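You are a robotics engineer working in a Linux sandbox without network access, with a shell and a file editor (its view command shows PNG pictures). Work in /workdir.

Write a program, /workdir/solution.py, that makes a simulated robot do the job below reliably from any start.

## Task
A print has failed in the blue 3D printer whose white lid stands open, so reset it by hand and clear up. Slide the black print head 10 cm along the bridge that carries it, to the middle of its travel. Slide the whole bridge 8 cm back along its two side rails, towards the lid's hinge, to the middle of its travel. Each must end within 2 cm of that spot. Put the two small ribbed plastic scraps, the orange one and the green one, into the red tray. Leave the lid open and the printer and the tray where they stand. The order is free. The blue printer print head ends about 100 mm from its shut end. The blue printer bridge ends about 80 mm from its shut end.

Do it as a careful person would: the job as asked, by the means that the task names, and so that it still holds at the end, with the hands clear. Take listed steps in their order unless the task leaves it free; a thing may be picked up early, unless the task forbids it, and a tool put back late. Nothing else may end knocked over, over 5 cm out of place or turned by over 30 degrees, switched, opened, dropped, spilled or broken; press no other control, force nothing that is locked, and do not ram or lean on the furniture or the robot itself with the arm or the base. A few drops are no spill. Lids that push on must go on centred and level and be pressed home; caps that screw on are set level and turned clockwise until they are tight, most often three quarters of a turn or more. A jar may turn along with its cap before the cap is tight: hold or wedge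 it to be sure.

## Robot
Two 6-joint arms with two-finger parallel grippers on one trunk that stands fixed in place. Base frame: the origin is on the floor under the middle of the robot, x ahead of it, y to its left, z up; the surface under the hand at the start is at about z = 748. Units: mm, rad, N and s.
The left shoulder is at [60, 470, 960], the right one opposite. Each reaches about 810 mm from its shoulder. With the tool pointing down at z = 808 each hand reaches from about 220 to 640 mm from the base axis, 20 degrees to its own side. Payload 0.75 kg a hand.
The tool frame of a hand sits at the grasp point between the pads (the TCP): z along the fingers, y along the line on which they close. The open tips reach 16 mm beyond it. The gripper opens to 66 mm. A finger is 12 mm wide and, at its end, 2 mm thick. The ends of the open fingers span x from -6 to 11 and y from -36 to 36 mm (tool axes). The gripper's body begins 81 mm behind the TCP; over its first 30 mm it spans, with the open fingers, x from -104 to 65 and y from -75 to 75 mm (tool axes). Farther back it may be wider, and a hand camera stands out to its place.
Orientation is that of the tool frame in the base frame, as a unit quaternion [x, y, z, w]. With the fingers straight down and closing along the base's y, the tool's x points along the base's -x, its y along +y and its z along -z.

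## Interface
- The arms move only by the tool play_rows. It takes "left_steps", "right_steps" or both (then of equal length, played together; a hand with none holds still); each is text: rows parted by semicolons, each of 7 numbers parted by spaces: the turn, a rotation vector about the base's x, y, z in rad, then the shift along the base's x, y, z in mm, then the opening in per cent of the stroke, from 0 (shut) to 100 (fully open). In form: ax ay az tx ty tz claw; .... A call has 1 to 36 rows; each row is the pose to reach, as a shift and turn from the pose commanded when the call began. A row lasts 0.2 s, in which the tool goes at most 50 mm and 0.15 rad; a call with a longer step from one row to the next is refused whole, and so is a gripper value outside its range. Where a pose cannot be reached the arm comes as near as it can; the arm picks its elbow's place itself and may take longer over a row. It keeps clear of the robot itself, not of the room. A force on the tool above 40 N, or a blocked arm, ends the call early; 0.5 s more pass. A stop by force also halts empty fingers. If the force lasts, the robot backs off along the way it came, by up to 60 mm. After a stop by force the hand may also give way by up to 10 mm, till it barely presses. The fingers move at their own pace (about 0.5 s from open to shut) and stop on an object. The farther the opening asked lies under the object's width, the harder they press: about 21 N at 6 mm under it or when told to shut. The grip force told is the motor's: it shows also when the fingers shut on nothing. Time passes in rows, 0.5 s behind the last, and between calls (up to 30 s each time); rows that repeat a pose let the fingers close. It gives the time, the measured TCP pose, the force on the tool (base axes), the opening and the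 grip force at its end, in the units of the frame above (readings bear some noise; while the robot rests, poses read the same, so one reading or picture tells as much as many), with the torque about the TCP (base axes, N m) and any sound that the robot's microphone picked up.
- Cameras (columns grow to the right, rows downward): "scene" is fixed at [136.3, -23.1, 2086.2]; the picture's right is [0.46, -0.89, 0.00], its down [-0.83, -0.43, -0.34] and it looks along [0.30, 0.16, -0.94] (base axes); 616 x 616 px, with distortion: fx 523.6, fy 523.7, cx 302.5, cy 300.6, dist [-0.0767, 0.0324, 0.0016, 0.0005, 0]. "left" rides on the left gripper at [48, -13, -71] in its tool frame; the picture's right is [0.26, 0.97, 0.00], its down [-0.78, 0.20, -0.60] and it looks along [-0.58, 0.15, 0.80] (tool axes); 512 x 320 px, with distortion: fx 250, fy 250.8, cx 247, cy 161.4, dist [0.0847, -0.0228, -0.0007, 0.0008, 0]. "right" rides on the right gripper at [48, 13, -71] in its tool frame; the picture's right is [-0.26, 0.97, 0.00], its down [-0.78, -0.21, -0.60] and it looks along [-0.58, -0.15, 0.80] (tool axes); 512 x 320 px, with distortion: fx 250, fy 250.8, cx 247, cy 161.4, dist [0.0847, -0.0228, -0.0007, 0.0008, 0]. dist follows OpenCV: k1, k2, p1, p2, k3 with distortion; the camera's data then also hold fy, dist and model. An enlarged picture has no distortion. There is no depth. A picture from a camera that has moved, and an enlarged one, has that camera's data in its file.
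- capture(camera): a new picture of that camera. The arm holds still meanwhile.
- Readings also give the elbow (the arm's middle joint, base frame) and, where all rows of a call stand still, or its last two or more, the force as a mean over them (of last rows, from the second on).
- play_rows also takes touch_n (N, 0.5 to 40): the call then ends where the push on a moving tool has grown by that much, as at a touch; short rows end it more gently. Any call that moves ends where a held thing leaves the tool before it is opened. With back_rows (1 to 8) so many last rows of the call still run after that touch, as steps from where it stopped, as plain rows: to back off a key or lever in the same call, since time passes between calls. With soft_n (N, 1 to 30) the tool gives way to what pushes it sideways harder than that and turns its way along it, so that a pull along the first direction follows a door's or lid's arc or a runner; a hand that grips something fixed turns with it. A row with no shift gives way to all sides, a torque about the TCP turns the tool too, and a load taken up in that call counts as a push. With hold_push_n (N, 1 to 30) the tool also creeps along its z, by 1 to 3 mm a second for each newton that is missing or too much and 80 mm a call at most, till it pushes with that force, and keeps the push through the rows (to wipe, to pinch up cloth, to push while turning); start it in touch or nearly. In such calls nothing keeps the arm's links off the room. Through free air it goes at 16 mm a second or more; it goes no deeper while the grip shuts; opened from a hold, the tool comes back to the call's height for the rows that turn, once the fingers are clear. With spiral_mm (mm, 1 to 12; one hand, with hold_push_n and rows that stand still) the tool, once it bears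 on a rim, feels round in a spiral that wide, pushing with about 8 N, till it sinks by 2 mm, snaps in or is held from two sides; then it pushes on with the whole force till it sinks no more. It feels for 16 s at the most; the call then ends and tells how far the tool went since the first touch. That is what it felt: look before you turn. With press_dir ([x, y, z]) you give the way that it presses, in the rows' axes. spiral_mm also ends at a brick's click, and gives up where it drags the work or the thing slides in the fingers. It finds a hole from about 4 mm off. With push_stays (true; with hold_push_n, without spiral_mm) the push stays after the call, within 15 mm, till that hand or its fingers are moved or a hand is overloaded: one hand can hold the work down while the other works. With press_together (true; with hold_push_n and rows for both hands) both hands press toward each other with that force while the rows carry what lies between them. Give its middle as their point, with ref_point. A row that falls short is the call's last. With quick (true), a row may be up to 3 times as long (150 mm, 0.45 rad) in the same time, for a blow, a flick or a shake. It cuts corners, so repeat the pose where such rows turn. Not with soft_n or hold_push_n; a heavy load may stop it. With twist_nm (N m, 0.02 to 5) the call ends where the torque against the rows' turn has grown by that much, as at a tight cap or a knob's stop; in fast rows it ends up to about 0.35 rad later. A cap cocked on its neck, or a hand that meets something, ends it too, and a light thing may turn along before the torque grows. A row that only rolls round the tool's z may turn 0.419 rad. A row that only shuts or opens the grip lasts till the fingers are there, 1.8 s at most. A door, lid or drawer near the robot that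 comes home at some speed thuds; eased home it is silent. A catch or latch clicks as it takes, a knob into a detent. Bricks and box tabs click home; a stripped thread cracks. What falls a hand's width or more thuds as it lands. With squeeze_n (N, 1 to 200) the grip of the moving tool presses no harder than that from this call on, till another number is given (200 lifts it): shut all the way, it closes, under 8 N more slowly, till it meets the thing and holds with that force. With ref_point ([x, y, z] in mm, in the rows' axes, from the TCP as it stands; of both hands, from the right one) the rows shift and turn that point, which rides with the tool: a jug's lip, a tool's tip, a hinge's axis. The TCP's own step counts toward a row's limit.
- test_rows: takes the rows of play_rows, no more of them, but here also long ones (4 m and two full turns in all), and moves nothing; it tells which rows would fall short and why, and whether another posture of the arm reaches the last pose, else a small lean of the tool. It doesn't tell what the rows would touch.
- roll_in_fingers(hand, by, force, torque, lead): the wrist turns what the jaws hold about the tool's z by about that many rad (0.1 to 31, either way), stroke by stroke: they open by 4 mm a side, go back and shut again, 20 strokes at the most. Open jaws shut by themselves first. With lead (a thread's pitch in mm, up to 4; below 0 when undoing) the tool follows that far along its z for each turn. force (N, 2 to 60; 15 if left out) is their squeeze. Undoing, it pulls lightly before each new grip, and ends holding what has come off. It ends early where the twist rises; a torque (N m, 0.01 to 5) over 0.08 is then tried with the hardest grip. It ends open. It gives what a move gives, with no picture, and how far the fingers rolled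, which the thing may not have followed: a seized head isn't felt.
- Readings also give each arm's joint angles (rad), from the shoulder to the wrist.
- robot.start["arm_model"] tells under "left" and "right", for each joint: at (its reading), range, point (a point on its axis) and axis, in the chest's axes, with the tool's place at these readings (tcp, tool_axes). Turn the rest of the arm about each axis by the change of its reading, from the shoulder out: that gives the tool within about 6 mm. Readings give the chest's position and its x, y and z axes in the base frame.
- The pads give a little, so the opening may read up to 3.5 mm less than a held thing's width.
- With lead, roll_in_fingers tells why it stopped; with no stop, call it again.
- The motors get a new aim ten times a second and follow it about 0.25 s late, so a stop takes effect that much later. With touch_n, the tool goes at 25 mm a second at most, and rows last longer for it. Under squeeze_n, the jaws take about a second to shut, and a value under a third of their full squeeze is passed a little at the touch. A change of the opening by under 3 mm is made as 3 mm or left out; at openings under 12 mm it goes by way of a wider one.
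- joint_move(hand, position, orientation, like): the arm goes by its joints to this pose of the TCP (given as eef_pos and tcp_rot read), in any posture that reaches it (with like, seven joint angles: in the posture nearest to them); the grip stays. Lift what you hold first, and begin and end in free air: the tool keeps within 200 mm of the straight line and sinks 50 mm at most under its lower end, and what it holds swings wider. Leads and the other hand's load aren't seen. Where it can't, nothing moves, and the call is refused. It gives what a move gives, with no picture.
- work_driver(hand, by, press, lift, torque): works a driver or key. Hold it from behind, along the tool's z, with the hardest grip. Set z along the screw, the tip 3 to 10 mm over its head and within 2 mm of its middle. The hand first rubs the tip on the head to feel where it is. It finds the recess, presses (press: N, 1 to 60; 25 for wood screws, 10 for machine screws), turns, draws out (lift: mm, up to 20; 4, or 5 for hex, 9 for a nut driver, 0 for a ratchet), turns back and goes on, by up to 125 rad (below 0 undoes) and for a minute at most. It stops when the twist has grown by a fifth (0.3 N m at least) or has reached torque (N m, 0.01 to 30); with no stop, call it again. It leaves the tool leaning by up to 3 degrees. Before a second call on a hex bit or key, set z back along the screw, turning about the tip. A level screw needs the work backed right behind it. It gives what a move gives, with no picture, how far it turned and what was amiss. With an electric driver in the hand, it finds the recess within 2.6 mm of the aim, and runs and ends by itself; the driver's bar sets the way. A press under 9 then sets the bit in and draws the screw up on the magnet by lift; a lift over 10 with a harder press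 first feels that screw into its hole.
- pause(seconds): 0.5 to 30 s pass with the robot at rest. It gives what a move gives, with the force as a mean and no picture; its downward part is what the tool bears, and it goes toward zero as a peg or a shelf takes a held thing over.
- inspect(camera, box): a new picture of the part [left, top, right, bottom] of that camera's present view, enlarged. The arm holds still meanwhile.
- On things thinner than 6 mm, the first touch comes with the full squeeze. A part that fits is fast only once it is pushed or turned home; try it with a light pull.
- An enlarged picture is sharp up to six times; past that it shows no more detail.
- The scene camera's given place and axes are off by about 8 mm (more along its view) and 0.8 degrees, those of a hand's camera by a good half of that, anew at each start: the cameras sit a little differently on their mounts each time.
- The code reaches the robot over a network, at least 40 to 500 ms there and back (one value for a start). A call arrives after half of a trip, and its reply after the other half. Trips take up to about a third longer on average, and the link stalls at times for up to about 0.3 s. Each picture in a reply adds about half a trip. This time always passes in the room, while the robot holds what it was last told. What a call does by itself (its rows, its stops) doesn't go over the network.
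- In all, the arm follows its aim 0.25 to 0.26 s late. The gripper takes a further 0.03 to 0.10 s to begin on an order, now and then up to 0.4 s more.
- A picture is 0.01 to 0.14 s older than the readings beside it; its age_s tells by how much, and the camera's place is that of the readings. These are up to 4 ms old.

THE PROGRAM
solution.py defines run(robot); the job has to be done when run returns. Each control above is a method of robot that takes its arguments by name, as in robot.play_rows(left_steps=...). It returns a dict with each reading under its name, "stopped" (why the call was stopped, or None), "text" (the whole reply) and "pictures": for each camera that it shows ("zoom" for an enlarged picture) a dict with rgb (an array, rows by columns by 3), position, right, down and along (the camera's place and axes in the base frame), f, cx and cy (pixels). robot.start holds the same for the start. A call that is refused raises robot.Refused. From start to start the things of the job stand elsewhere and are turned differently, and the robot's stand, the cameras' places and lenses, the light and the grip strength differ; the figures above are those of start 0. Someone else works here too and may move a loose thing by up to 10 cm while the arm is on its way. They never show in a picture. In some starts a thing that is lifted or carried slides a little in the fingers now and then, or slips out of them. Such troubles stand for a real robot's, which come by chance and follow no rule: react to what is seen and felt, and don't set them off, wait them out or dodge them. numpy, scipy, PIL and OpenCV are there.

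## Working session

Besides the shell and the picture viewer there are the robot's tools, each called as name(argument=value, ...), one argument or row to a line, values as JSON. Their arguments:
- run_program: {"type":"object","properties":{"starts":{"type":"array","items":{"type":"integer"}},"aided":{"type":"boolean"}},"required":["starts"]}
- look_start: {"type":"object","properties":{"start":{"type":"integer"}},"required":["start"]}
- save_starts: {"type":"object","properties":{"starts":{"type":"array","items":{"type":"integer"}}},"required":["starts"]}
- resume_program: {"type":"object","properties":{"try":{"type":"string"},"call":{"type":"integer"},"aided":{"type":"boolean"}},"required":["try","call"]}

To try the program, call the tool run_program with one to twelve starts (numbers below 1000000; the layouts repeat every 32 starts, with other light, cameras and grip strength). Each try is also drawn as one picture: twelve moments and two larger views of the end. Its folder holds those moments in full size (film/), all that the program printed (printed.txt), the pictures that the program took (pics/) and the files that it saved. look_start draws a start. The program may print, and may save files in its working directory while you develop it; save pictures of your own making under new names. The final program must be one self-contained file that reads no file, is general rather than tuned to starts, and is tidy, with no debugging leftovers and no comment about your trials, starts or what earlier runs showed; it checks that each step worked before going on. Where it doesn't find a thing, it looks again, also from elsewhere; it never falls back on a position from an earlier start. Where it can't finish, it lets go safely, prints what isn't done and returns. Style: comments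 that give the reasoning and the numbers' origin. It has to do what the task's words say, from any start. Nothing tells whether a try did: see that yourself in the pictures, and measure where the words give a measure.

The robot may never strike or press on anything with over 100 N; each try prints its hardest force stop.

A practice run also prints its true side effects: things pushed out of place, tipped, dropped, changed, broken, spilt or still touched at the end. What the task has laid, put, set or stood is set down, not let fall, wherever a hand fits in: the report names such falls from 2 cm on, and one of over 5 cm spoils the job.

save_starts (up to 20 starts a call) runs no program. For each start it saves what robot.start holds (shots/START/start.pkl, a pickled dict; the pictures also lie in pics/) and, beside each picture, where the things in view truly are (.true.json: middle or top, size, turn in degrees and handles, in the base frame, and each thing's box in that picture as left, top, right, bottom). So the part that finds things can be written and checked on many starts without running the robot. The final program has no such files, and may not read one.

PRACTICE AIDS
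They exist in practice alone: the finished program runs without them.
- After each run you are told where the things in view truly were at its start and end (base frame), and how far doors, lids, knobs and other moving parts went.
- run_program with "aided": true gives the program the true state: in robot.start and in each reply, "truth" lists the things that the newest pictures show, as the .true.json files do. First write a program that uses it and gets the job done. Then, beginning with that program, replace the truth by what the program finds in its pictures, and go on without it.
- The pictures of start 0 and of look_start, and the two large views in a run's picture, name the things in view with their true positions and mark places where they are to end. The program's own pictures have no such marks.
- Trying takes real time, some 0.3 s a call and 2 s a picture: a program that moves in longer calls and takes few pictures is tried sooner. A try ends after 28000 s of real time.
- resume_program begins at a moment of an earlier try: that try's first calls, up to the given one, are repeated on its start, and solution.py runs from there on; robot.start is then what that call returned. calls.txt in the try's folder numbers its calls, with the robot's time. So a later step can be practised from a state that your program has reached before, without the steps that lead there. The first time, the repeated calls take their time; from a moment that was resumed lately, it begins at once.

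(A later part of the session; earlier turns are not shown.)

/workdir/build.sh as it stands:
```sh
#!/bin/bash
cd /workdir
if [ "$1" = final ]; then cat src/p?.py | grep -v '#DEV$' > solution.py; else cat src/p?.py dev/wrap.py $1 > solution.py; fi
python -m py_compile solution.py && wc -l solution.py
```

run_program(
  starts=[416,417,418,419,420,421,422,423,424,425,426,427],
)

```text
start 416: the program ran to its end; ended at 200 s after 141 calls; force stops 0; side effects: none; picture: runs/021_start416/film.png
truly, at the start (base frame, mm): blue printer print head middle [673.0, 471.0, 1074.0], slid to 0.0 (shut 0.0, open 200.0); blue printer bridge middle [544.0, 465.0, 1080.0], slid to 160.0 (shut 0.0, open 165.0); support scrap middle [344.0, -41.0, 756.0], turned 154.0 degrees; reject tray middle [566.0, -50.0, 768.0], turned 104.0 degrees; support scrap middle [509.0, -195.0, 756.0], turned -116.0 degrees; blue printer door middle [520.0, 540.0, 983.0], turned to 0.0 degrees (shut 0.0, open 110.0)
truly, at the end (base frame, mm): blue printer print head middle [580.0, 387.0, 1072.0], slid to 94.0 (shut 0.0, open 200.0); blue printer bridge middle [545.0, 382.0, 1078.0], slid to 76.9 (shut 0.0, open 165.0); support scrap middle [572.0, -76.0, 760.0], turned -157.0 degrees; reject tray middle [567.0, -49.0, 768.0], turned 104.0 degrees; support scrap middle [541.0, -12.0, 760.0], turned -147.0 degrees; filament spool middle [381.0, 376.0, 894.0], turned -89.0 degrees
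truly, parts that move: blue printer print head slides from 0 (shut) to 200 (open) mm: 0 at the start, 0 to 107.1 on the way, 94 at the end; blue printer bridge slides from 0 (shut) to 165 (open) mm: 160 at the start, 76.9 to 160 on the way, 76.9 at the end; blue printer door turns from 0 (shut) to 110 (open) degrees: 0 at the start, 0 to 0 on the way, 0 at the end; blue printer lid turns from 0 (shut) to 100 (open) degrees: 100 at the start, 100 to 100 on the way, 100 at the end; blue printer lift frame slides from 0 (shut) to 144 (open) mm: 0.4 at the start, 0.4 to 1.8 on the way, 1.8 at the end

start 417: the program ran to its end; ended at 196 s after 130 calls; force stops 0; side effects: none; picture: runs/021_start417/film.png
truly, at the start (base frame, mm): blue printer print head middle [664.0, 295.0, 1084.0], slid to 0.0 (shut 0.0, open 200.0); blue printer bridge middle [535.0, 281.0, 1090.0], slid to 160.0 (shut 0.0, open 165.0); support scrap middle [399.0, -270.0, 766.0], turned -11.0 degrees; reject tray middle [625.0, -221.0, 778.0], turned 161.0 degrees; support scrap middle [349.0, -213.0, 766.0], turned 161.0 degrees; blue printer door middle [507.0, 355.0, 993.0], turned to 0.0 degrees (shut 0.0, open 110.0); blue printer power switch middle [389.0, 348.0, 866.0], turned to -12.0 degrees (shut -12.0, open 12.0); blue printer print button middle [492.0, 352.0, 868.0], slid to -0.0 (shut 0.0, open 3.0); blue printer level button middle [534.0, 355.0, 868.0], slid to -0.0 (shut 0.0, open 3.0); filament spool middle [378.0, 183.0, 904.0], turned -86.0 degrees; blue printer load button middle [576.0, 358.0, 868.0], slid to -0.0 (shut 0.0, open 3.0); blue printer lift frame middle [585.0, 131.0, 1087.0], slid to 0.4 (shut 0.0, open 144.0)
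truly, at the end (base frame, mm): blue printer print head middle [568.0, 211.0, 1083.0], slid to 101.2 (shut 0.0, open 200.0); blue printer bridge middle [541.0, 204.0, 1088.0], slid to 82.4 (shut 0.0, open 165.0); support scrap middle [604.0, -223.0, 770.0], turned 57.0 degrees; reject tray middle [629.0, -220.0, 778.0], turned 161.0 degrees; support scrap middle [671.0, -214.0, 770.0], turned 178.0 degrees; filament spool middle [378.0, 183.0, 904.0], turned -86.0 degrees; blue printer door middle [507.0, 355.0, 993.0], turned to 0.0 degrees (shut 0.0, open 110.0)
truly, parts that move: blue printer print head slides from 0 (shut) to 200 (open) mm: 0 at the start, 0 to 103.3 on the way, 101.2 at the end; blue printer bridge slides from 0 (shut) to 165 (open) mm: 160 at the start, 82.1 to 160 on the way, 82.4 at the end; blue printer door turns from 0 (shut) to 110 (open) degrees: 0 at the start, 0 to 0 on the way, 0 at the end; blue printer power switch turns from -12 (shut) to 12 (open) degrees: -12 at the start, -12 to -12 on the way, -12 at the end; blue printer print button slides from 0 (shut) to 3 (open) mm: -0 at the start, -0 to -0 on the way, -0 at the end; blue printer level button slides from 0 (shut) to 3 (open) mm: -0 at the start, -0 to -0 on the way, -0 at the end; blue printer load button slides from 0 (shut) to 3 (open) mm: -0 at the start, -0 to -0 on the way, -0 at the end; blue printer lift frame slides from 0 (shut) to 144 (open) mm: 0.4 at the start, 0.4 to 1.5 on the way, 1.5 at the end

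start 418: the program ran to its end; ended at 194 s after 137 calls; force stops 0; side effects: none; picture: runs/021_start418/film.png
truly, at the start (base frame, mm): blue printer print head middle [659.0, 306.0, 1081.0], slid to 0.0 (shut 0.0, open 200.0); blue printer bridge middle [530.0, 298.0, 1086.0], slid to 160.0 (shut 0.0, open 165.0); support scrap middle [407.0, -299.0, 763.0], turned -63.0 degrees; reject tray middle [644.0, -193.0, 775.0], turned 135.0 degrees; support scrap middle [465.0, -330.0, 763.0], turned -119.0 degrees; blue printer door middle [505.0, 373.0, 990.0], turned to 0.0 degrees (shut 0.0, open 110.0); blue printer power switch middle [387.0, 371.0, 863.0], turned to -12.0 degrees (shut -12.0, open 12.0); blue printer stop button middle [448.0, 370.0, 865.0], slid to -0.0 (shut 0.0, open 3.0); blue printer print button middle [490.0, 371.0, 865.0], slid to -0.0 (shut 0.0, open 3.0); filament spool middle [368.0, 207.0, 901.0], turned -89.0 degrees; blue printer level button middle [532.0, 372.0, 865.0], slid to -0.0 (shut 0.0, open 3.0); blue printer load button middle [574.0, 373.0, 865.0], slid to -0.0 (shut 0.0, open 3.0); blue printer lift frame middle [572.0, 145.0, 1084.0], slid to 0.4 (shut 0.0, open 144.0); build plate middle [571.0, 228.0, 905.0], turned -179.0 degrees
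truly, at the end (base frame, mm): blue printer print head middle [563.0, 224.0, 1079.0], slid to 97.7 (shut 0.0, open 200.0); blue printer bridge middle [532.0, 218.0, 1085.0], slid to 80.2 (shut 0.0, open 165.0); support scrap middle [619.0, -185.0, 767.0], turned -48.0 degrees; reject tray middle [645.0, -192.0, 775.0], turned 135.0 degrees; support scrap middle [682.0, -195.0, 767.0], turned -178.0 degrees; filament spool middle [368.0, 207.0, 901.0], turned -89.0 degrees; blue printer door middle [505.0, 373.0, 990.0], turned to 0.0 degrees (shut 0.0, open 110.0)
truly, parts that move: blue printer print head slides from 0 (shut) to 200 (open) mm: 0 at the start, 0 to 99.9 on the way, 97.7 at the end; blue printer bridge slides from 0 (shut) to 165 (open) mm: 160 at the start, 80.2 to 160 on the way, 80.2 at the end; blue printer door turns from 0 (shut) to 110 (open) degrees: 0 at the start, 0 to 0 on the way, 0 at the end; blue printer power switch turns from -12 (shut) to 12 (open) degrees: -12 at the start, -12 to -12 on the way, -12 at the end; blue printer stop button slides from 0 (shut) to 3 (open) mm: -0 at the start, -0 to -0 on the way, -0 at the end; blue printer print button slides from 0 (shut) to 3 (open) mm: -0 at the start, -0 to -0 on the way, -0 at the end; blue printer level button slides from 0 (shut) to 3 (open) mm: -0 at the start, -0 to -0 on the way, -0 at the end; blue printer load button slides from 0 (shut) to 3 (open) mm: -0 at the start, -0 to -0 on the way, -0 at the end

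start 419: the program ran to its end; ended at 184 s after 132 calls; force stops 0; side effects: none; picture: runs/021_start419/film.png
truly, at the start (base frame, mm): blue printer print head middle [658.0, 269.0, 1082.0], slid to 0.0 (shut 0.0, open 200.0); blue printer bridge middle [529.0, 271.0, 1088.0], slid to 160.0 (shut 0.0, open 165.0); support scrap middle [289.0, -296.0, 764.0], turned 93.0 degrees; reject tray middle [612.0, -168.0, 777.0], turned 95.0 degrees; support scrap middle [494.0, -258.0, 764.0], turned -96.0 degrees; blue printer door middle [509.0, 347.0, 992.0], turned to 0.0 degrees (shut 0.0, open 110.0); blue printer power switch middle [392.0, 353.0, 864.0], turned to -12.0 degrees (shut -12.0, open 12.0); filament spool middle [361.0, 191.0, 903.0], turned -93.0 degrees; blue printer load button middle [579.0, 342.0, 867.0], slid to -0.0 (shut 0.0, open 3.0); blue printer lift frame middle [561.0, 115.0, 1085.0], slid to 0.4 (shut 0.0, open 144.0)
truly, at the end (base frame, mm): blue printer print head middle [557.0, 194.0, 1081.0], slid to 97.6 (shut 0.0, open 200.0); blue printer bridge middle [526.0, 191.0, 1087.0], slid to 80.4 (shut 0.0, open 165.0); support scrap middle [600.0, -193.0, 768.0], turned 101.0 degrees; reject tray middle [616.0, -166.0, 777.0], turned 95.0 degrees; support scrap middle [627.0, -144.0, 768.0], turned -43.0 degrees; filament spool middle [361.0, 191.0, 903.0], turned -93.0 degrees; blue printer door middle [509.0, 347.0, 992.0], turned to 0.0 degrees (shut 0.0, open 110.0)
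truly, parts that move: blue printer print head slides from 0 (shut) to 200 (open) mm: 0 at the start, 0 to 101.5 on the way, 97.6 at the end; blue printer bridge slides from 0 (shut) to 165 (open) mm: 160 at the start, 80.4 to 160 on the way, 80.4 at the end; blue printer door turns from 0 (shut) to 110 (open) degrees: 0 at the start, 0 to 0 on the way, 0 at the end; blue printer power switch turns from -12 (shut) to 12 (open) degrees: -12 at the start, -12 to -12 on the way, -12 at the end; blue printer load button slides from 0 (shut) to 3 (open) mm: -0 at the start, -0 to -0 on the way, -0 at the end; blue printer lift frame slides from 0 (shut) to 144 (open) mm: 0.4 at the start, 0.4 to 1.7 on the way, 1.7 at the end; blue printer lid turns from 0 (shut) to 100 (open) degrees: 100 at the start, 100 to 100 on the way, 100 at the end

start 420: the program ran to its end; ended at 172 s after 122 calls; force stops 0; side effects: none; picture: runs/021_start420/film.png
truly, at the start (base frame, mm): blue printer print head middle [682.0, 594.0, 1082.0], slid to 0.0 (shut 0.0, open 200.0); blue printer bridge middle [553.0, 582.0, 1088.0], slid to 160.0 (shut 0.0, open 165.0); support scrap middle [367.0, 64.0, 764.0], turned 53.0 degrees; reject tray middle [650.0, 107.0, 776.0], turned 106.0 degrees; support scrap middle [464.0, 72.0, 764.0], turned -82.0 degrees; blue printer power switch middle [408.0, 650.0, 864.0], turned to -12.0 degrees (shut -12.0, open 12.0); blue printer door middle [526.0, 655.0, 991.0], turned to 0.0 degrees (shut 0.0, open 110.0)
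truly, at the end (base frame, mm): blue printer print head middle [595.0, 514.0, 1081.0], slid to 91.8 (shut 0.0, open 200.0); blue printer bridge middle [558.0, 507.0, 1086.0], slid to 85.4 (shut 0.0, open 165.0); support scrap middle [615.0, 131.0, 768.0], turned 17.0 degrees; reject tray middle [650.0, 107.0, 776.0], turned 106.0 degrees; support scrap middle [635.0, 67.0, 768.0], turned -74.0 degrees
truly, parts that move: blue printer print head slides from 0 (shut) to 200 (open) mm: 0 at the start, 0 to 91.8 on the way, 91.8 at the end; blue printer bridge slides from 0 (shut) to 165 (open) mm: 160 at the start, 84.4 to 160.3 on the way, 85.4 at the end; blue printer power switch turns from -12 (shut) to 12 (open) degrees: -12 at the start, -12 to -12 on the way, -12 at the end; blue printer door turns from 0 (shut) to 110 (open) degrees: 0 at the start, 0 to 0 on the way, 0 at the end; blue printer lid turns from 0 (shut) to 100 (open) degrees: 100 at the start, 100 to 100 on the way, 100 at the end; blue printer lift frame slides from 0 (shut) to 144 (open) mm: 0.4 at the start, 0.4 to 1.7 on the way, 1.7 at the end

start 421: the program ran to its end; ended at 194 s after 132 calls; force stops 0; side effects: none; picture: runs/021_start421/film.png
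truly, at the start (base frame, mm): blue printer print head middle [680.0, 250.0, 1073.0], slid to 0.0 (shut 0.0, open 200.0); blue printer bridge middle [551.0, 248.0, 1079.0], slid to 160.0 (shut 0.0, open 165.0); support scrap middle [374.0, -151.0, 755.0], turned 58.0 degrees; reject tray middle [598.0, -230.0, 768.0], turned -130.0 degrees; support scrap middle [359.0, -220.0, 755.0], turned -110.0 degrees; filament spool middle [386.0, 163.0, 894.0], turned -91.0 degrees; blue printer lid middle [540.0, -48.0, 1266.0], turned to 100.0 degrees (shut 0.0, open 100.0); blue printer lift frame middle [587.0, 93.0, 1076.0], slid to 0.4 (shut 0.0, open 144.0); blue printer door middle [529.0, 323.0, 983.0], turned to 0.0 degrees (shut 0.0, open 110.0)
truly, at the end (base frame, mm): blue printer print head middle [582.0, 177.0, 1072.0], slid to 96.7 (shut 0.0, open 200.0); blue printer bridge middle [550.0, 173.0, 1078.0], slid to 85.1 (shut 0.0, open 165.0); support scrap middle [594.0, -248.0, 759.0], turned 1.0 degrees; reject tray middle [600.0, -230.0, 768.0], turned -130.0 degrees; support scrap middle [631.0, -218.0, 759.0], turned -150.0 degrees; filament spool middle [386.0, 163.0, 894.0], turned -91.0 degrees
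truly, parts that move: blue printer print head slides from 0 (shut) to 200 (open) mm: 0 at the start, 0 to 97.4 on the way, 96.7 at the end; blue printer bridge slides from 0 (shut) to 165 (open) mm: 160 at the start, 83.6 to 160 on the way, 85.1 at the end; blue printer lid turns from 0 (shut) to 100 (open) degrees: 100 at the start, 100 to 100 on the way, 100 at the end; blue printer lift frame slides from 0 (shut) to 144 (open) mm: 0.4 at the start, 0.4 to 1.7 on the way, 1.7 at the end; blue printer door turns from 0 (shut) to 110 (open) degrees: 0 at the start, 0 to 0 on the way, 0 at the end; blue printer power switch turns from -12 (shut) to 12 (open) degrees: -12 at the start, -12 to -12 on the way, -12 at the end

start 422: the program ran to its end; ended at 178 s after 129 calls; force stops 0; side effects: none; picture: runs/021_start422/film.png
truly, at the start (base frame, mm): blue printer print head middle [736.0, 644.0, 1076.0], slid to 0.0 (shut 0.0, open 200.0); blue printer bridge middle [607.0, 635.0, 1082.0], slid to 160.0 (shut 0.0, open 165.0); support scrap middle [515.0, 233.0, 757.0], turned 10.0 degrees; reject tray middle [723.0, 189.0, 770.0], turned 46.0 degrees; support scrap middle [511.0, -33.0, 757.0], turned 137.0 degrees; blue printer lid middle [611.0, 339.0, 1268.0], turned to 100.0 degrees (shut 0.0, open 100.0); filament spool middle [446.0, 542.0, 896.0], turned -88.0 degrees; blue printer lift frame middle [651.0, 483.0, 1079.0], slid to 0.4 (shut 0.0, open 144.0)
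truly, at the end (base frame, mm): blue printer print head middle [646.0, 558.0, 1075.0], slid to 92.7 (shut 0.0, open 200.0); blue printer bridge middle [610.0, 552.0, 1081.0], slid to 77.0 (shut 0.0, open 165.0); support scrap middle [716.0, 209.0, 761.0], turned -19.0 degrees; reject tray middle [723.0, 189.0, 770.0], turned 46.0 degrees; support scrap middle [710.0, 138.0, 761.0], turned 180.0 degrees
truly, parts that move: blue printer print head slides from 0 (shut) to 200 (open) mm: 0 at the start, 0 to 92.7 on the way, 92.7 at the end; blue printer bridge slides from 0 (shut) to 165 (open) mm: 160 at the start, 75.1 to 160 on the way, 77 at the end; blue printer lid turns from 0 (shut) to 100 (open) degrees: 100 at the start, 100 to 100 on the way, 100 at the end; blue printer lift frame slides from 0 (shut) to 144 (open) mm: 0.4 at the start, 0.4 to 1.5 on the way, 1.5 at the end; blue printer door turns from 0 (shut) to 110 (open) degrees: 0 at the start, 0 to 0 on the way, 0 at the end

start 423: the program ran to its end; ended at 178 s after 121 calls; force stops 0; side effects: none; picture: runs/021_start423/film.png
truly, at the start (base frame, mm): blue printer print head middle [720.0, 461.0, 1074.0], slid to 0.0 (shut 0.0, open 200.0); blue printer bridge middle [591.0, 462.0, 1080.0], slid to 160.0 (shut 0.0, open 165.0); support scrap middle [429.0, -103.0, 756.0], turned -168.0 degrees; reject tray middle [610.0, -53.0, 769.0], turned -54.0 degrees; support scrap middle [437.0, 49.0, 756.0], turned 84.0 degrees; blue printer lid middle [571.0, 167.0, 1267.0], turned to 100.0 degrees (shut 0.0, open 100.0); filament spool middle [423.0, 382.0, 895.0], turned -93.0 degrees; blue printer lift frame middle [622.0, 307.0, 1077.0], slid to 0.4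 (shut 0.0, open 144.0)
truly, at the end (base frame, mm): blue printer print head middle [623.0, 383.0, 1073.0], slid to 92.9 (shut 0.0, open 200.0); blue printer bridge middle [587.0, 380.0, 1079.0], slid to 77.4 (shut 0.0, open 165.0); support scrap middle [611.0, -66.0, 760.0], turned -142.0 degrees; reject tray middle [611.0, -52.0, 769.0], turned -54.0 degrees; support scrap middle [567.0, -35.0, 760.0], turned 48.0 degrees; filament spool middle [423.0, 382.0, 895.0], turned -93.0 degrees
truly, parts that move: blue printer print head slides from 0 (shut) to 200 (open) mm: 0 at the start, 0 to 92.9 on the way, 92.9 at the end; blue printer bridge slides from 0 (shut) to 165 (open) mm: 160 at the start, 76.1 to 160 on the way, 77.4 at the end; blue printer lid turns from 0 (shut) to 100 (open) degrees: 100 at the start, 100 to 100 on the way, 100 at the end; blue printer lift frame slides from 0 (shut) to 144 (open) mm: 0.4 at the start, 0.4 to 1.4 on the way, 1.4 at the end; blue printer door turns from 0 (shut) to 110 (open) degrees: 0 at the start, 0 to 0 on the way, 0 at the end

start 424: the program ran to its end; ended at 200 s after 124 calls; force stops 0; side effects: none; picture: runs/021_start424/film.png
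truly, at the start (base frame, mm): blue printer print head middle [664.0, 615.0, 1082.0], slid to 0.0 (shut 0.0, open 200.0); blue printer bridge middle [536.0, 597.0, 1088.0], slid to 160.0 (shut 0.0, open 165.0); support scrap middle [408.0, 147.0, 764.0], turned 129.0 degrees; reject tray middle [669.0, 126.0, 777.0], turned -16.0 degrees; support scrap middle [503.0, -45.0, 764.0], turned -102.0 degrees; blue printer lid middle [560.0, 303.0, 1275.0], turned to 100.0 degrees (shut 0.0, open 100.0); blue printer lift frame middle [590.0, 448.0, 1086.0], slid to 0.4 (shut 0.0, open 144.0); filament spool middle [382.0, 494.0, 903.0], turned -84.0 degrees; blue printer door middle [505.0, 670.0, 992.0], turned to 0.0 degrees (shut 0.0, open 110.0); blue printer middle [539.0, 510.0, 937.0], turned -174.0 degrees; build plate middle [582.0, 530.0, 907.0], turned -174.0 degrees
truly, at the end (base frame, mm): blue printer print head middle [572.0, 532.0, 1081.0], slid to 99.5 (shut 0.0, open 200.0); blue printer bridge middle [543.0, 524.0, 1087.0], slid to 86.3 (shut 0.0, open 165.0); support scrap middle [638.0, 160.0, 768.0], turned 71.0 degrees; reject tray middle [664.0, 123.0, 777.0], turned -21.0 degrees; support scrap middle [623.0, 100.0, 768.0], turned -71.0 degrees; filament spool middle [382.0, 494.0, 903.0], turned -84.0 degrees
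truly, parts that move: blue printer print head slides from 0 (shut) to 200 (open) mm: 0 at the start, 0 to 99.5 on the way, 99.5 at the end; blue printer bridge slides from 0 (shut) to 165 (open) mm: 160 at the start, 82.5 to 160 on the way, 86.3 at the end; blue printer lid turns from 0 (shut) to 100 (open) degrees: 100 at the start, 100 to 100 on the way, 100 at the end; blue printer lift frame slides from 0 (shut) to 144 (open) mm: 0.4 at the start, 0.4 to 1.8 on the way, 1.8 at the end; blue printer door turns from 0 (shut) to 110 (open) degrees: 0 at the start, 0 to 0 on the way, 0 at the end

start 425: the program ran to its end; ended at 225 s after 146 calls; force stops 0; side effects: none; picture: runs/021_start425/film.png
truly, at the start (base frame, mm): blue printer print head middle [664.0, 328.0, 1075.0], slid to 0.0 (shut 0.0, open 200.0); blue printer bridge middle [536.0, 316.0, 1081.0], slid to 160.0 (shut 0.0, open 165.0); support scrap middle [426.0, -156.0, 757.0], turned -101.0 degrees; reject tray middle [628.0, -152.0, 770.0], turned -179.0 degrees; support scrap middle [362.0, -241.0, 757.0], turned 132.0 degrees
truly, at the end (base frame, mm): blue printer print head middle [575.0, 245.0, 1074.0], slid to 94.0 (shut 0.0, open 200.0); blue printer bridge middle [540.0, 239.0, 1080.0], slid to 82.8 (shut 0.0, open 165.0); support scrap middle [612.0, -151.0, 761.0], turned -86.0 degrees; reject tray middle [632.0, -152.0, 770.0], turned -179.0 degrees; support scrap middle [670.0, -133.0, 761.0], turned 108.0 degrees; filament spool middle [377.0, 219.0, 896.0], turned -87.0 degrees; blue printer door middle [508.0, 389.0, 985.0], turned to 0.0 degrees (shut 0.0, open 110.0)
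truly, parts that move: blue printer print head slides from 0 (shut) to 200 (open) mm: 0 at the start, 0 to 97.1 on the way, 94 at the end; blue printer bridge slides from 0 (shut) to 165 (open) mm: 160 at the start, 81 to 160.4 on the way, 82.8 at the end; blue printer door turns from 0 (shut) to 110 (open) degrees: 0 at the start, 0 to 0 on the way, 0 at the end; blue printer lift frame slides from 0 (shut) to 144 (open) mm: 0.4 at the start, 0.4 to 1.7 on the way, 1.7 at the end; blue printer lid turns from 0 (shut) to 100 (open) degrees: 100 at the start, 100 to 100 on the way, 100 at the end; blue printer power switch turns from -12 (shut) to 12 (open) degrees: -12 at the start, -12 to -12 on the way, -12 at the end
Setback: the orange scrap is no longer there

start 426: the program ran to its end; ended at 186 s after 142 calls; force stops 0; side effects: none; picture: runs/021_start426/film.png
truly, at the start (base frame, mm): blue printer print head middle [699.0, 239.0, 1072.0], slid to 0.0 (shut 0.0, open 200.0); blue printer bridge middle [571.0, 250.0, 1077.0], slid to 160.0 (shut 0.0, open 165.0); support scrap middle [445.0, -63.0, 754.0], turned 92.0 degrees; reject tray middle [560.0, -203.0, 766.0], turned 80.0 degrees; support scrap middle [390.0, -382.0, 754.0], turned -20.0 degrees; blue printer door middle [556.0, 327.0, 981.0], turned to 0.0 degrees (shut 0.0, open 110.0); blue printer power switch middle [440.0, 342.0, 854.0], turned to -12.0 degrees (shut -12.0, open 12.0); filament spool middle [398.0, 182.0, 892.0], turned -97.0 degrees
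truly, at the end (base frame, mm): blue printer print head middle [599.0, 175.0, 1071.0], slid to 92.4 (shut 0.0, open 200.0); blue printer bridge middle [562.0, 174.0, 1076.0], slid to 83.9 (shut 0.0, open 165.0); support scrap middle [574.0, -204.0, 758.0], turned -2.0 degrees; reject tray middle [562.0, -203.0, 766.0], turned 80.0 degrees; support scrap middle [547.0, -250.0, 758.0], turned -3.0 degrees; filament spool middle [398.0, 182.0, 892.0], turned -97.0 degrees
truly, parts that move: blue printer print head slides from 0 (shut) to 200 (open) mm: 0 at the start, 0 to 92.4 on the way, 92.4 at the end; blue printer bridge slides from 0 (shut) to 165 (open) mm: 160 at the start, 83.9 to 160 on the way, 83.9 at the end; blue printer door turns from 0 (shut) to 110 (open) degrees: 0 at the start, 0 to 0 on the way, 0 at the end; blue printer power switch turns from -12 (shut) to 12 (open) degrees: -12 at the start, -12 to -12 on the way, -12 at the end; blue printer lid turns from 0 (shut) to 100 (open) degrees: 100 at the start, 100 to 100 on the way, 100 at the end; blue printer lift frame slides from 0 (shut) to 144 (open) mm: 0.4 at the start, 0.4 to 1.6 on the way, 1.6 at the end

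start 427: the simulator could not run this start; take another
```

run_program(
  starts=[459,428,429,430,431,432,433,434,435,436,437,438],
)

```text
start 459: the program ran to its end; ended at 180 s after 128 calls; force stops 0; side effects: none; picture: runs/022_start459/film.png
truly, at the start (base frame, mm): blue printer print head middle [726.0, 653.0, 1068.0], slid to 0.0 (shut 0.0, open 200.0); blue printer bridge middle [597.0, 638.0, 1073.0], slid to 160.0 (shut 0.0, open 165.0); support scrap middle [526.0, 122.0, 750.0], turned -4.0 degrees; reject tray middle [729.0, 235.0, 762.0], turned -4.0 degrees; support scrap middle [596.0, 163.0, 750.0], turned -78.0 degrees
truly, at the end (base frame, mm): blue printer print head middle [634.0, 566.0, 1065.0], slid to 98.6 (shut 0.0, open 200.0); blue printer bridge middle [604.0, 559.0, 1071.0], slid to 80.1 (shut 0.0, open 165.0); support scrap middle [704.0, 241.0, 754.0], turned 2.0 degrees; reject tray middle [728.0, 233.0, 762.0], turned -3.0 degrees; support scrap middle [665.0, 233.0, 754.0], turned -78.0 degrees
truly, parts that move: blue printer print head slides from 0 (shut) to 200 (open) mm: 0 at the start, 0 to 98.6 on the way, 98.6 at the end; blue printer bridge slides from 0 (shut) to 165 (open) mm: 160 at the start, 74.1 to 161 on the way, 80.1 at the end; blue printer lid turns from 0 (shut) to 100 (open) degrees: 99.4 at the start, 99.4 to 99.5 on the way, 99.5 at the end; blue printer door turns from 0 (shut) to 110 (open) degrees: 0 at the start, 0 to 0 on the way, 0 at the end; blue printer lift frame slides from 0 (shut) to 144 (open) mm: 0.4 at the start, 0.4 to 2.9 on the way, 2.9 at the end; blue printer power switch turns from -12 (shut) to 12 (open) degrees: -12 at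 the start, -12 to -12 on the way, -12 at the end

start 428: the program ran to its end; ended at 200 s after 138 calls; force stops 0; side effects: none; picture: runs/022_start428/film.png
truly, at the start (base frame, mm): blue printer print head middle [687.0, 555.0, 1080.0], slid to 0.0 (shut 0.0, open 200.0); blue printer bridge middle [558.0, 542.0, 1085.0], slid to 160.0 (shut 0.0, open 165.0); support scrap middle [383.0, 48.0, 761.0], turned 105.0 degrees; reject tray middle [618.0, 104.0, 774.0], turned 98.0 degrees; support scrap middle [452.0, 6.0, 761.0], turned 14.0 degrees; blue printer power switch middle [413.0, 609.0, 862.0], turned to -12.0 degrees (shut -12.0, open 12.0)
truly, at the end (base frame, mm): blue printer print head middle [592.0, 470.0, 1078.0], slid to 99.5 (shut 0.0, open 200.0); blue printer bridge middle [563.0, 463.0, 1084.0], slid to 81.4 (shut 0.0, open 165.0); support scrap middle [638.0, 95.0, 765.0], turned 108.0 degrees; reject tray middle [618.0, 104.0, 774.0], turned 98.0 degrees; support scrap middle [595.0, 144.0, 765.0], turned 5.0 degrees; filament spool middle [400.0, 444.0, 900.0], turned -86.0 degrees
truly, parts that move: blue printer print head slides from 0 (shut) to 200 (open) mm: 0 at the start, 0 to 99.5 on the way, 99.5 at the end; blue printer bridge slides from 0 (shut) to 165 (open) mm: 160 at the start, 81 to 160 on the way, 81.4 at the end; blue printer power switch turns from -12 (shut) to 12 (open) degrees: -12 at the start, -12 to -12 on the way, -12 at the end; blue printer lid turns from 0 (shut) to 100 (open) degrees: 100 at the start, 100 to 100 on the way, 100 at the end; blue printer lift frame slides from 0 (shut) to 144 (open) mm: 0.4 at the start, 0.4 to 2.2 on the way, 2.2 at the end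; blue printer door turns from 0 (shut) to 110 (open) degrees: 0 at the start, 0 to 0 on the way, 0 at the end

start 429: the program ran to its end; ended at 207 s after 150 calls; force stops 0; side effects: none; picture: runs/022_start429/film.png
truly, at the start (base frame, mm): blue printer print head middle [732.0, 526.0, 1081.0], slid to 0.0 (shut 0.0, open 200.0); blue printer bridge middle [603.0, 525.0, 1087.0], slid to 160.0 (shut 0.0, open 165.0); support scrap middle [430.0, 69.0, 763.0], turned 85.0 degrees; reject tray middle [628.0, 52.0, 776.0], turned 177.0 degrees; support scrap middle [541.0, -89.0, 763.0], turned 27.0 degrees
truly, at the end (base frame, mm): blue printer print head middle [628.0, 449.0, 1080.0], slid to 100.8 (shut 0.0, open 200.0); blue printer bridge middle [600.0, 445.0, 1086.0], slid to 79.5 (shut 0.0, open 165.0); support scrap middle [611.0, 36.0, 767.0], turned 92.0 degrees; reject tray middle [628.0, 52.0, 776.0], turned 177.0 degrees; support scrap middle [580.0, 63.0, 767.0], turned 119.0 degrees; filament spool middle [436.0, 443.0, 902.0], turned -92.0 degrees
truly, parts that move: blue printer print head slides from 0 (shut) to 200 (open) mm: 0 at the start, 0 to 100.8 on the way, 100.8 at the end; blue printer bridge slides from 0 (shut) to 165 (open) mm: 160 at the start, 75.6 to 160 on the way, 79.5 at the end; blue printer lid turns from 0 (shut) to 100 (open) degrees: 100 at the start, 100 to 100 on the way, 100 at the end; blue printer lift frame slides from 0 (shut) to 144 (open) mm: 0.4 at the start, 0.4 to 1.7 on the way, 1.7 at the end; blue printer door turns from 0 (shut) to 110 (open) degrees: 0 at the start, 0 to 0 on the way, 0 at the end; blue printer power switch turns from -12 (shut) to 12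 (open) degrees: -12 at the start, -12 to -12 on the way, -12 at the end

start 430: the program ran to its end; ended at 168 s after 125 calls; force stops 0; side effects: none; picture: runs/022_start430/film.png
truly, at the start (base frame, mm): blue printer print head middle [653.0, 534.0, 1067.0], slid to 0.0 (shut 0.0, open 200.0); blue printer bridge middle [524.0, 522.0, 1073.0], slid to 160.0 (shut 0.0, open 165.0); support scrap middle [413.0, -62.0, 748.0], turned -87.0 degrees; reject tray middle [530.0, 115.0, 761.0], turned 86.0 degrees; support scrap middle [524.0, -45.0, 748.0], turned 68.0 degrees; blue printer door middle [496.0, 595.0, 976.0], turned to 0.0 degrees (shut 0.0, open 110.0); blue printer power switch middle [379.0, 590.0, 849.0], turned to -12.0 degrees (shut -12.0, open 12.0)
truly, at the end (base frame, mm): blue printer print head middle [566.0, 448.0, 1066.0], slid to 91.9 (shut 0.0, open 200.0); blue printer bridge middle [529.0, 441.0, 1072.0], slid to 79.1 (shut 0.0, open 165.0); support scrap middle [518.0, 122.0, 752.0], turned -75.0 degrees; reject tray middle [530.0, 115.0, 761.0], turned 86.0 degrees; support scrap middle [538.0, 65.0, 752.0], turned 64.0 degrees; filament spool middle [366.0, 425.0, 887.0], turned -87.0 degrees
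truly, parts that move: blue printer print head slides from 0 (shut) to 200 (open) mm: 0 at the start, 0 to 91.9 on the way, 91.9 at the end; blue printer bridge slides from 0 (shut) to 165 (open) mm: 160 at the start, 75.9 to 160 on the way, 79.1 at the end; blue printer door turns from 0 (shut) to 110 (open) degrees: 0 at the start, 0 to 0 on the way, 0 at the end; blue printer power switch turns from -12 (shut) to 12 (open) degrees: -12 at the start, -12 to -12 on the way, -12 at the end; blue printer lid turns from 0 (shut) to 100 (open) degrees: 100 at the start, 100 to 100 on the way, 100 at the end; blue printer lift frame slides from 0 (shut) to 144 (open) mm: 0.4 at the start, 0.4 to 1.5 on the way, 1.5 at the end

start 431: the program ran to its end; ended at 184 s after 134 calls; force stops 0; side effects: none; picture: runs/022_start431/film.png
truly, at the start (base frame, mm): blue printer print head middle [697.0, 241.0, 1067.0], slid to 0.0 (shut 0.0, open 200.0); blue printer bridge middle [568.0, 246.0, 1073.0], slid to 160.0 (shut 0.0, open 165.0); support scrap middle [371.0, -44.0, 749.0], turned -22.0 degrees; reject tray middle [592.0, -213.0, 761.0], turned -165.0 degrees; support scrap middle [450.0, -209.0, 749.0], turned -140.0 degrees
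truly, at the end (base frame, mm): blue printer print head middle [604.0, 167.0, 1065.0], slid to 86.4 (shut 0.0, open 200.0); blue printer bridge middle [561.0, 166.0, 1071.0], slid to 79.2 (shut 0.0, open 165.0); support scrap middle [585.0, -208.0, 753.0], turned -21.0 degrees; reject tray middle [598.0, -210.0, 761.0], turned -165.0 degrees; support scrap middle [642.0, -192.0, 753.0], turned -169.0 degrees; filament spool middle [398.0, 172.0, 887.0], turned -95.0 degrees
truly, parts that move: blue printer print head slides from 0 (shut) to 200 (open) mm: 0 at the start, 0 to 92.3 on the way, 86.4 at the end; blue printer bridge slides from 0 (shut) to 165 (open) mm: 160 at the start, 79.2 to 160 on the way, 79.2 at the end; blue printer lid turns from 0 (shut) to 100 (open) degrees: 100 at the start, 100 to 100 on the way, 100 at the end; blue printer lift frame slides from 0 (shut) to 144 (open) mm: 0.4 at the start, 0.4 to 2.5 on the way, 2.5 at the end; blue printer door turns from 0 (shut) to 110 (open) degrees: 0 at the start, 0 to 0 on the way, 0 at the end

start 432: the program ran to its end; ended at 181 s after 130 calls; force stops 1, the hardest at 40 N; side effects: none; picture: runs/022_start432/film.png
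truly, at the start (base frame, mm): blue printer print head middle [683.0, 326.0, 1070.0], slid to 0.0 (shut 0.0, open 200.0); blue printer bridge middle [554.0, 328.0, 1075.0], slid to 160.0 (shut 0.0, open 165.0); support scrap middle [450.0, -180.0, 752.0], turned -12.0 degrees; reject tray middle [661.0, -141.0, 764.0], turned -73.0 degrees; support scrap middle [513.0, -216.0, 752.0], turned -151.0 degrees
truly, at the end (base frame, mm): blue printer print head middle [587.0, 258.0, 1068.0], slid to 92.1 (shut 0.0, open 200.0); blue printer bridge middle [550.0, 255.0, 1074.0], slid to 86.3 (shut 0.0, open 165.0); support scrap middle [673.0, -160.0, 756.0], turned 14.0 degrees; reject tray middle [663.0, -140.0, 764.0], turned -73.0 degrees; support scrap middle [630.0, -114.0, 756.0], turned -154.0 degrees; filament spool middle [385.0, 250.0, 890.0], turned -93.0 degrees
truly, parts that move: blue printer print head slides from 0 (shut) to 200 (open) mm: 0 at the start, 0 to 92.1 on the way, 92.1 at the end; blue printer bridge slides from 0 (shut) to 165 (open) mm: 160 at the start, 83 to 160 on the way, 86.3 at the end; blue printer door turns from 0 (shut) to 110 (open) degrees: 0 at the start, 0 to 0 on the way, 0 at the end; blue printer lift frame slides from 0 (shut) to 144 (open) mm: 0.4 at the start, 0.4 to 1.5 on the way, 1.5 at the end; blue printer lid turns from 0 (shut) to 100 (open) degrees: 100 at the start, 100 to 100 on the way, 100 at the end; blue printer power switch turns from -12 (shut) to 12 (open) degrees: -12 at the start, -12 to -12 on the way, -12 at the end
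Setback: stopped in row 9 (left hand): the force on the tool passed its limit at 40 N (the readings are from after the stop); the commanded pose is now the measured one

start 433: the program ran to its end; ended at 184 s after 131 calls; force stops 0; side effects: none; picture: runs/022_start433/film.png
truly, at the start (base frame, mm): blue printer print head middle [671.0, 499.0, 1069.0], slid to 0.0 (shut 0.0, open 200.0); blue printer bridge middle [542.0, 492.0, 1075.0], slid to 160.0 (shut 0.0, open 165.0); support scrap middle [304.0, 69.0, 751.0], turned 21.0 degrees; reject tray middle [550.0, 62.0, 763.0], turned -179.0 degrees; support scrap middle [444.0, -178.0, 751.0], turned 9.0 degrees
truly, at the end (base frame, mm): blue printer print head middle [574.0, 413.0, 1068.0], slid to 98.2 (shut 0.0, open 200.0); blue printer bridge middle [544.0, 408.0, 1074.0], slid to 75.7 (shut 0.0, open 165.0); support scrap middle [539.0, 67.0, 755.0], turned 4.0 degrees; reject tray middle [551.0, 61.0, 763.0], turned -179.0 degrees; support scrap middle [496.0, 54.0, 755.0], turned 7.0 degrees; filament spool middle [380.0, 402.0, 889.0], turned -89.0 degrees
truly, parts that move: blue printer print head slides from 0 (shut) to 200 (open) mm: 0 at the start, 0 to 98.9 on the way, 98.2 at the end; blue printer bridge slides from 0 (shut) to 165 (open) mm: 160 at the start, 75.7 to 160.9 on the way, 75.7 at the end; blue printer door turns from 0 (shut) to 110 (open) degrees: 0 at the start, 0 to 0 on the way, 0 at the end; blue printer lift frame slides from 0 (shut) to 144 (open) mm: 0.4 at the start, 0.4 to 1.5 on the way, 1.5 at the end; blue printer lid turns from 0 (shut) to 100 (open) degrees: 100 at the start, 100 to 100 on the way, 100 at the end

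start 434: the program ran to its end; ended at 178 s after 121 calls; force stops 0; side effects: none; picture: runs/022_start434/film.png
truly, at the start (base frame, mm): blue printer print head middle [647.0, 530.0, 1084.0], slid to 0.0 (shut 0.0, open 200.0); blue printer bridge middle [519.0, 514.0, 1090.0], slid to 160.0 (shut 0.0, open 165.0); support scrap middle [357.0, 183.0, 766.0], turned -109.0 degrees; reject tray middle [564.0, 19.0, 778.0], turned -14.0 degrees; support scrap middle [456.0, -150.0, 766.0], turned 177.0 degrees; blue printer door middle [489.0, 587.0, 993.0], turned to 0.0 degrees (shut 0.0, open 110.0)
truly, at the end (base frame, mm): blue printer print head middle [555.0, 447.0, 1083.0], slid to 98.7 (shut 0.0, open 200.0); blue printer bridge middle [526.0, 440.0, 1089.0], slid to 85.2 (shut 0.0, open 165.0); support scrap middle [548.0, -5.0, 770.0], turned -116.0 degrees; reject tray middle [564.0, 19.0, 778.0], turned -14.0 degrees; support scrap middle [529.0, 44.0, 770.0], turned 167.0 degrees; filament spool middle [363.0, 413.0, 904.0], turned -85.0 degrees
truly, parts that move: blue printer print head slides from 0 (shut) to 200 (open) mm: 0 at the start, 0 to 98.7 on the way, 98.7 at the end; blue printer bridge slides from 0 (shut) to 165 (open) mm: 160 at the start, 81 to 160 on the way, 85.2 at the end; blue printer door turns from 0 (shut) to 110 (open) degrees: 0 at the start, 0 to 0 on the way, 0 at the end; blue printer lid turns from 0 (shut) to 100 (open) degrees: 100 at the start, 100 to 100 on the way, 100 at the end; blue printer lift frame slides from 0 (shut) to 144 (open) mm: 0.4 at the start, 0.4 to 1.5 on the way, 1.5 at the end; blue printer power switch turns from -12 (shut) to 12 (open) degrees: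 -12 at the start, -12 to -12 on the way, -12 at the end

start 435: the program ran to its end; ended at 186 s after 140 calls; force stops 0; side effects: none; picture: runs/022_start435/film.png
truly, at the start (base frame, mm): blue printer print head middle [680.0, 476.0, 1069.0], slid to 0.0 (shut 0.0, open 200.0); blue printer bridge middle [551.0, 479.0, 1075.0], slid to 160.0 (shut 0.0, open 165.0); support scrap middle [408.0, -5.0, 752.0], turned 122.0 degrees; reject tray middle [558.0, -69.0, 764.0], turned -97.0 degrees; support scrap middle [376.0, -68.0, 752.0], turned -170.0 degrees
truly, at the end (base frame, mm): blue printer print head middle [581.0, 406.0, 1068.0], slid to 94.2 (shut 0.0, open 200.0); blue printer bridge middle [546.0, 404.0, 1074.0], slid to 84.2 (shut 0.0, open 165.0); support scrap middle [568.0, -78.0, 756.0], turned 132.0 degrees; reject tray middle [561.0, -66.0, 764.0], turned -97.0 degrees; support scrap middle [590.0, -18.0, 756.0], turned -113.0 degrees; filament spool middle [382.0, 403.0, 890.0], turned -94.0 degrees
truly, parts that move: blue printer print head slides from 0 (shut) to 200 (open) mm: 0 at the start, 0 to 94.2 on the way, 94.2 at the end; blue printer bridge slides from 0 (shut) to 165 (open) mm: 160 at the start, 80.4 to 160 on the way, 84.2 at the end; blue printer lid turns from 0 (shut) to 100 (open) degrees: 100 at the start, 100 to 100 on the way, 100 at the end; blue printer door turns from 0 (shut) to 110 (open) degrees: 0 at the start, 0 to 0 on the way, 0 at the end; blue printer lift frame slides from 0 (shut) to 144 (open) mm: 0.4 at the start, 0.4 to 1.6 on the way, 1.6 at the end

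start 436: the program ran to its end; ended at 294 s after 183 calls; force stops 1, the hardest at 40 N; side effects: none; picture: runs/022_start436/film.png
truly, at the start (base frame, mm): blue printer print head middle [668.0, 468.0, 1082.0], slid to 0.0 (shut 0.0, open 200.0); blue printer bridge middle [539.0, 471.0, 1087.0], slid to 160.0 (shut 0.0, open 165.0); support scrap middle [450.0, 130.0, 764.0], turned 7.0 degrees; reject tray middle [568.0, -15.0, 776.0], turned -6.0 degrees; support scrap middle [348.0, -13.0, 764.0], turned 165.0 degrees; blue printer lid middle [516.0, 176.0, 1274.0], turned to 100.0 degrees (shut 0.0, open 100.0); blue printer lift frame middle [568.0, 316.0, 1085.0], slid to 0.4 (shut 0.0, open 144.0); blue printer door middle [519.0, 547.0, 991.0], turned to 0.0 degrees (shut 0.0, open 110.0)
truly, at the end (base frame, mm): blue printer print head middle [567.0, 399.0, 1080.0], slid to 96.7 (shut 0.0, open 200.0); blue printer bridge middle [534.0, 396.0, 1086.0], slid to 84.5 (shut 0.0, open 165.0); support scrap middle [557.0, -34.0, 770.0], turned -115.0 degrees; reject tray middle [571.0, -12.0, 776.0], turned -6.0 degrees; support scrap middle [524.0, 12.0, 768.0], turned -163.0 degrees
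truly, parts that move: blue printer print head slides from 0 (shut) to 200 (open) mm: 0 at the start, 0 to 96.7 on the way, 96.7 at the end; blue printer bridge slides from 0 (shut) to 165 (open) mm: 160 at the start, 81.8 to 160 on the way, 84.5 at the end; blue printer lid turns from 0 (shut) to 100 (open) degrees: 100 at the start, 100 to 100 on the way, 100 at the end; blue printer lift frame slides from 0 (shut) to 144 (open) mm: 0.4 at the start, 0.4 to 1.6 on the way, 1.6 at the end; blue printer door turns from 0 (shut) to 110 (open) degrees: 0 at the start, 0 to 0 on the way, 0 at the end
Setback: stopped in row 2 (right hand): the force on the tool passed its limit at 40 N (the readings are from after the stop); the commanded pose is now the measured one
Setback: the orange scrap is out of the right hand's reach

start 437: the program ran to its end; ended at 201 s after 141 calls; force stops 1, the hardest at 40 N; side effects: none; picture: runs/022_start437/film.png
truly, at the start (base frame, mm): blue printer print head middle [659.0, 217.0, 1074.0], slid to 0.0 (shut 0.0, open 200.0); blue printer bridge middle [530.0, 225.0, 1080.0], slid to 160.0 (shut 0.0, open 165.0); support scrap middle [300.0, -345.0, 756.0], turned -150.0 degrees; reject tray middle [569.0, -209.0, 769.0], turned 18.0 degrees; support scrap middle [367.0, -263.0, 756.0], turned 155.0 degrees; blue printer door middle [514.0, 302.0, 984.0], turned to 0.0 degrees (shut 0.0, open 110.0); blue printer power switch middle [397.0, 315.0, 856.0], turned to -12.0 degrees (shut -12.0, open 12.0); filament spool middle [359.0, 154.0, 895.0], turned -96.0 degrees
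truly, at the end (base frame, mm): blue printer print head middle [557.0, 145.0, 1073.0], slid to 94.3 (shut 0.0, open 200.0); blue printer bridge middle [522.0, 144.0, 1079.0], slid to 78.6 (shut 0.0, open 165.0); support scrap middle [544.0, -219.0, 760.0], turned -132.0 degrees; reject tray middle [573.0, -207.0, 769.0], turned 18.0 degrees; support scrap middle [596.0, -189.0, 760.0], turned -153.0 degrees; filament spool middle [359.0, 154.0, 895.0], turned -96.0 degrees; blue printer door middle [514.0, 302.0, 984.0], turned to 0.0 degrees (shut 0.0, open 110.0)
truly, parts that move: blue printer print head slides from 0 (shut) to 200 (open) mm: 0 at the start, 0 to 95.8 on the way, 94.3 at the end; blue printer bridge slides from 0 (shut) to 165 (open) mm: 160 at the start, 78.2 to 161.2 on the way, 78.6 at the end; blue printer door turns from 0 (shut) to 110 (open) degrees: 0 at the start, 0 to 0 on the way, 0 at the end; blue printer power switch turns from -12 (shut) to 12 (open) degrees: -12 at the start, -12 to -12 on the way, -12 at the end; blue printer lift frame slides from 0 (shut) to 144 (open) mm: 0.4 at the start, 0.4 to 1.6 on the way, 1.6 at the end; blue printer lid turns from 0 (shut) to 100 (open) degrees: 100 at the start, 100 to 100 on the way, 100 at the end
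Setback: stopped in row 3 (left hand): the force on the tool passed its limit at 40 N (the readings are from after the stop); the commanded pose is now the measured one
Setback: the orange scrap is no longer there

start 438: the program ran to its end; ended at 188 s after 133 calls; force stops 0; side effects: none; picture: runs/022_start438/film.png
truly, at the start (base frame, mm): blue printer print head middle [662.0, 313.0, 1074.0], slid to 0.0 (shut 0.0, open 200.0); blue printer bridge middle [534.0, 303.0, 1079.0], slid to 160.0 (shut 0.0, open 165.0); support scrap middle [482.0, -100.0, 755.0], turned 53.0 degrees; reject tray middle [623.0, -170.0, 768.0], turned -11.0 degrees; support scrap middle [454.0, -158.0, 755.0], turned 172.0 degrees
truly, at the end (base frame, mm): blue printer print head middle [570.0, 227.0, 1072.0], slid to 95.7 (shut 0.0, open 200.0); blue printer bridge middle [537.0, 221.0, 1078.0], slid to 78.1 (shut 0.0, open 165.0); support scrap middle [616.0, -163.0, 759.0], turned 14.0 degrees; reject tray middle [620.0, -172.0, 768.0], turned -11.0 degrees; support scrap middle [562.0, -178.0, 759.0], turned 168.0 degrees; filament spool middle [373.0, 209.0, 894.0], turned -88.0 degrees; blue printer door middle [507.0, 377.0, 983.0], turned to 0.0 degrees (shut 0.0, open 110.0)
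truly, parts that move: blue printer print head slides from 0 (shut) to 200 (open) mm: 0 at the start, 0 to 98.5 on the way, 95.7 at the end; blue printer bridge slides from 0 (shut) to 165 (open) mm: 160 at the start, 78.1 to 160 on the way, 78.1 at the end; blue printer door turns from 0 (shut) to 110 (open) degrees: 0 at the start, 0 to 0 on the way, 0 at the end; blue printer lift frame slides from 0 (shut) to 144 (open) mm: 0.4 at the start, 0.4 to 1.7 on the way, 1.7 at the end; blue printer lid turns from 0 (shut) to 100 (open) degrees: 100 at the start, 100 to 100 on the way, 100 at the end; blue printer power switch turns from -12 (shut) to 12 (open) degrees: -12 at the start, -12 to -12 on the way, -12 at the end
```

```bash
cd /workdir && cp solution.py dev/final_021.py && cp -r src dev/src_021 && ./build.sh
```

```text
1342 solution.py
```

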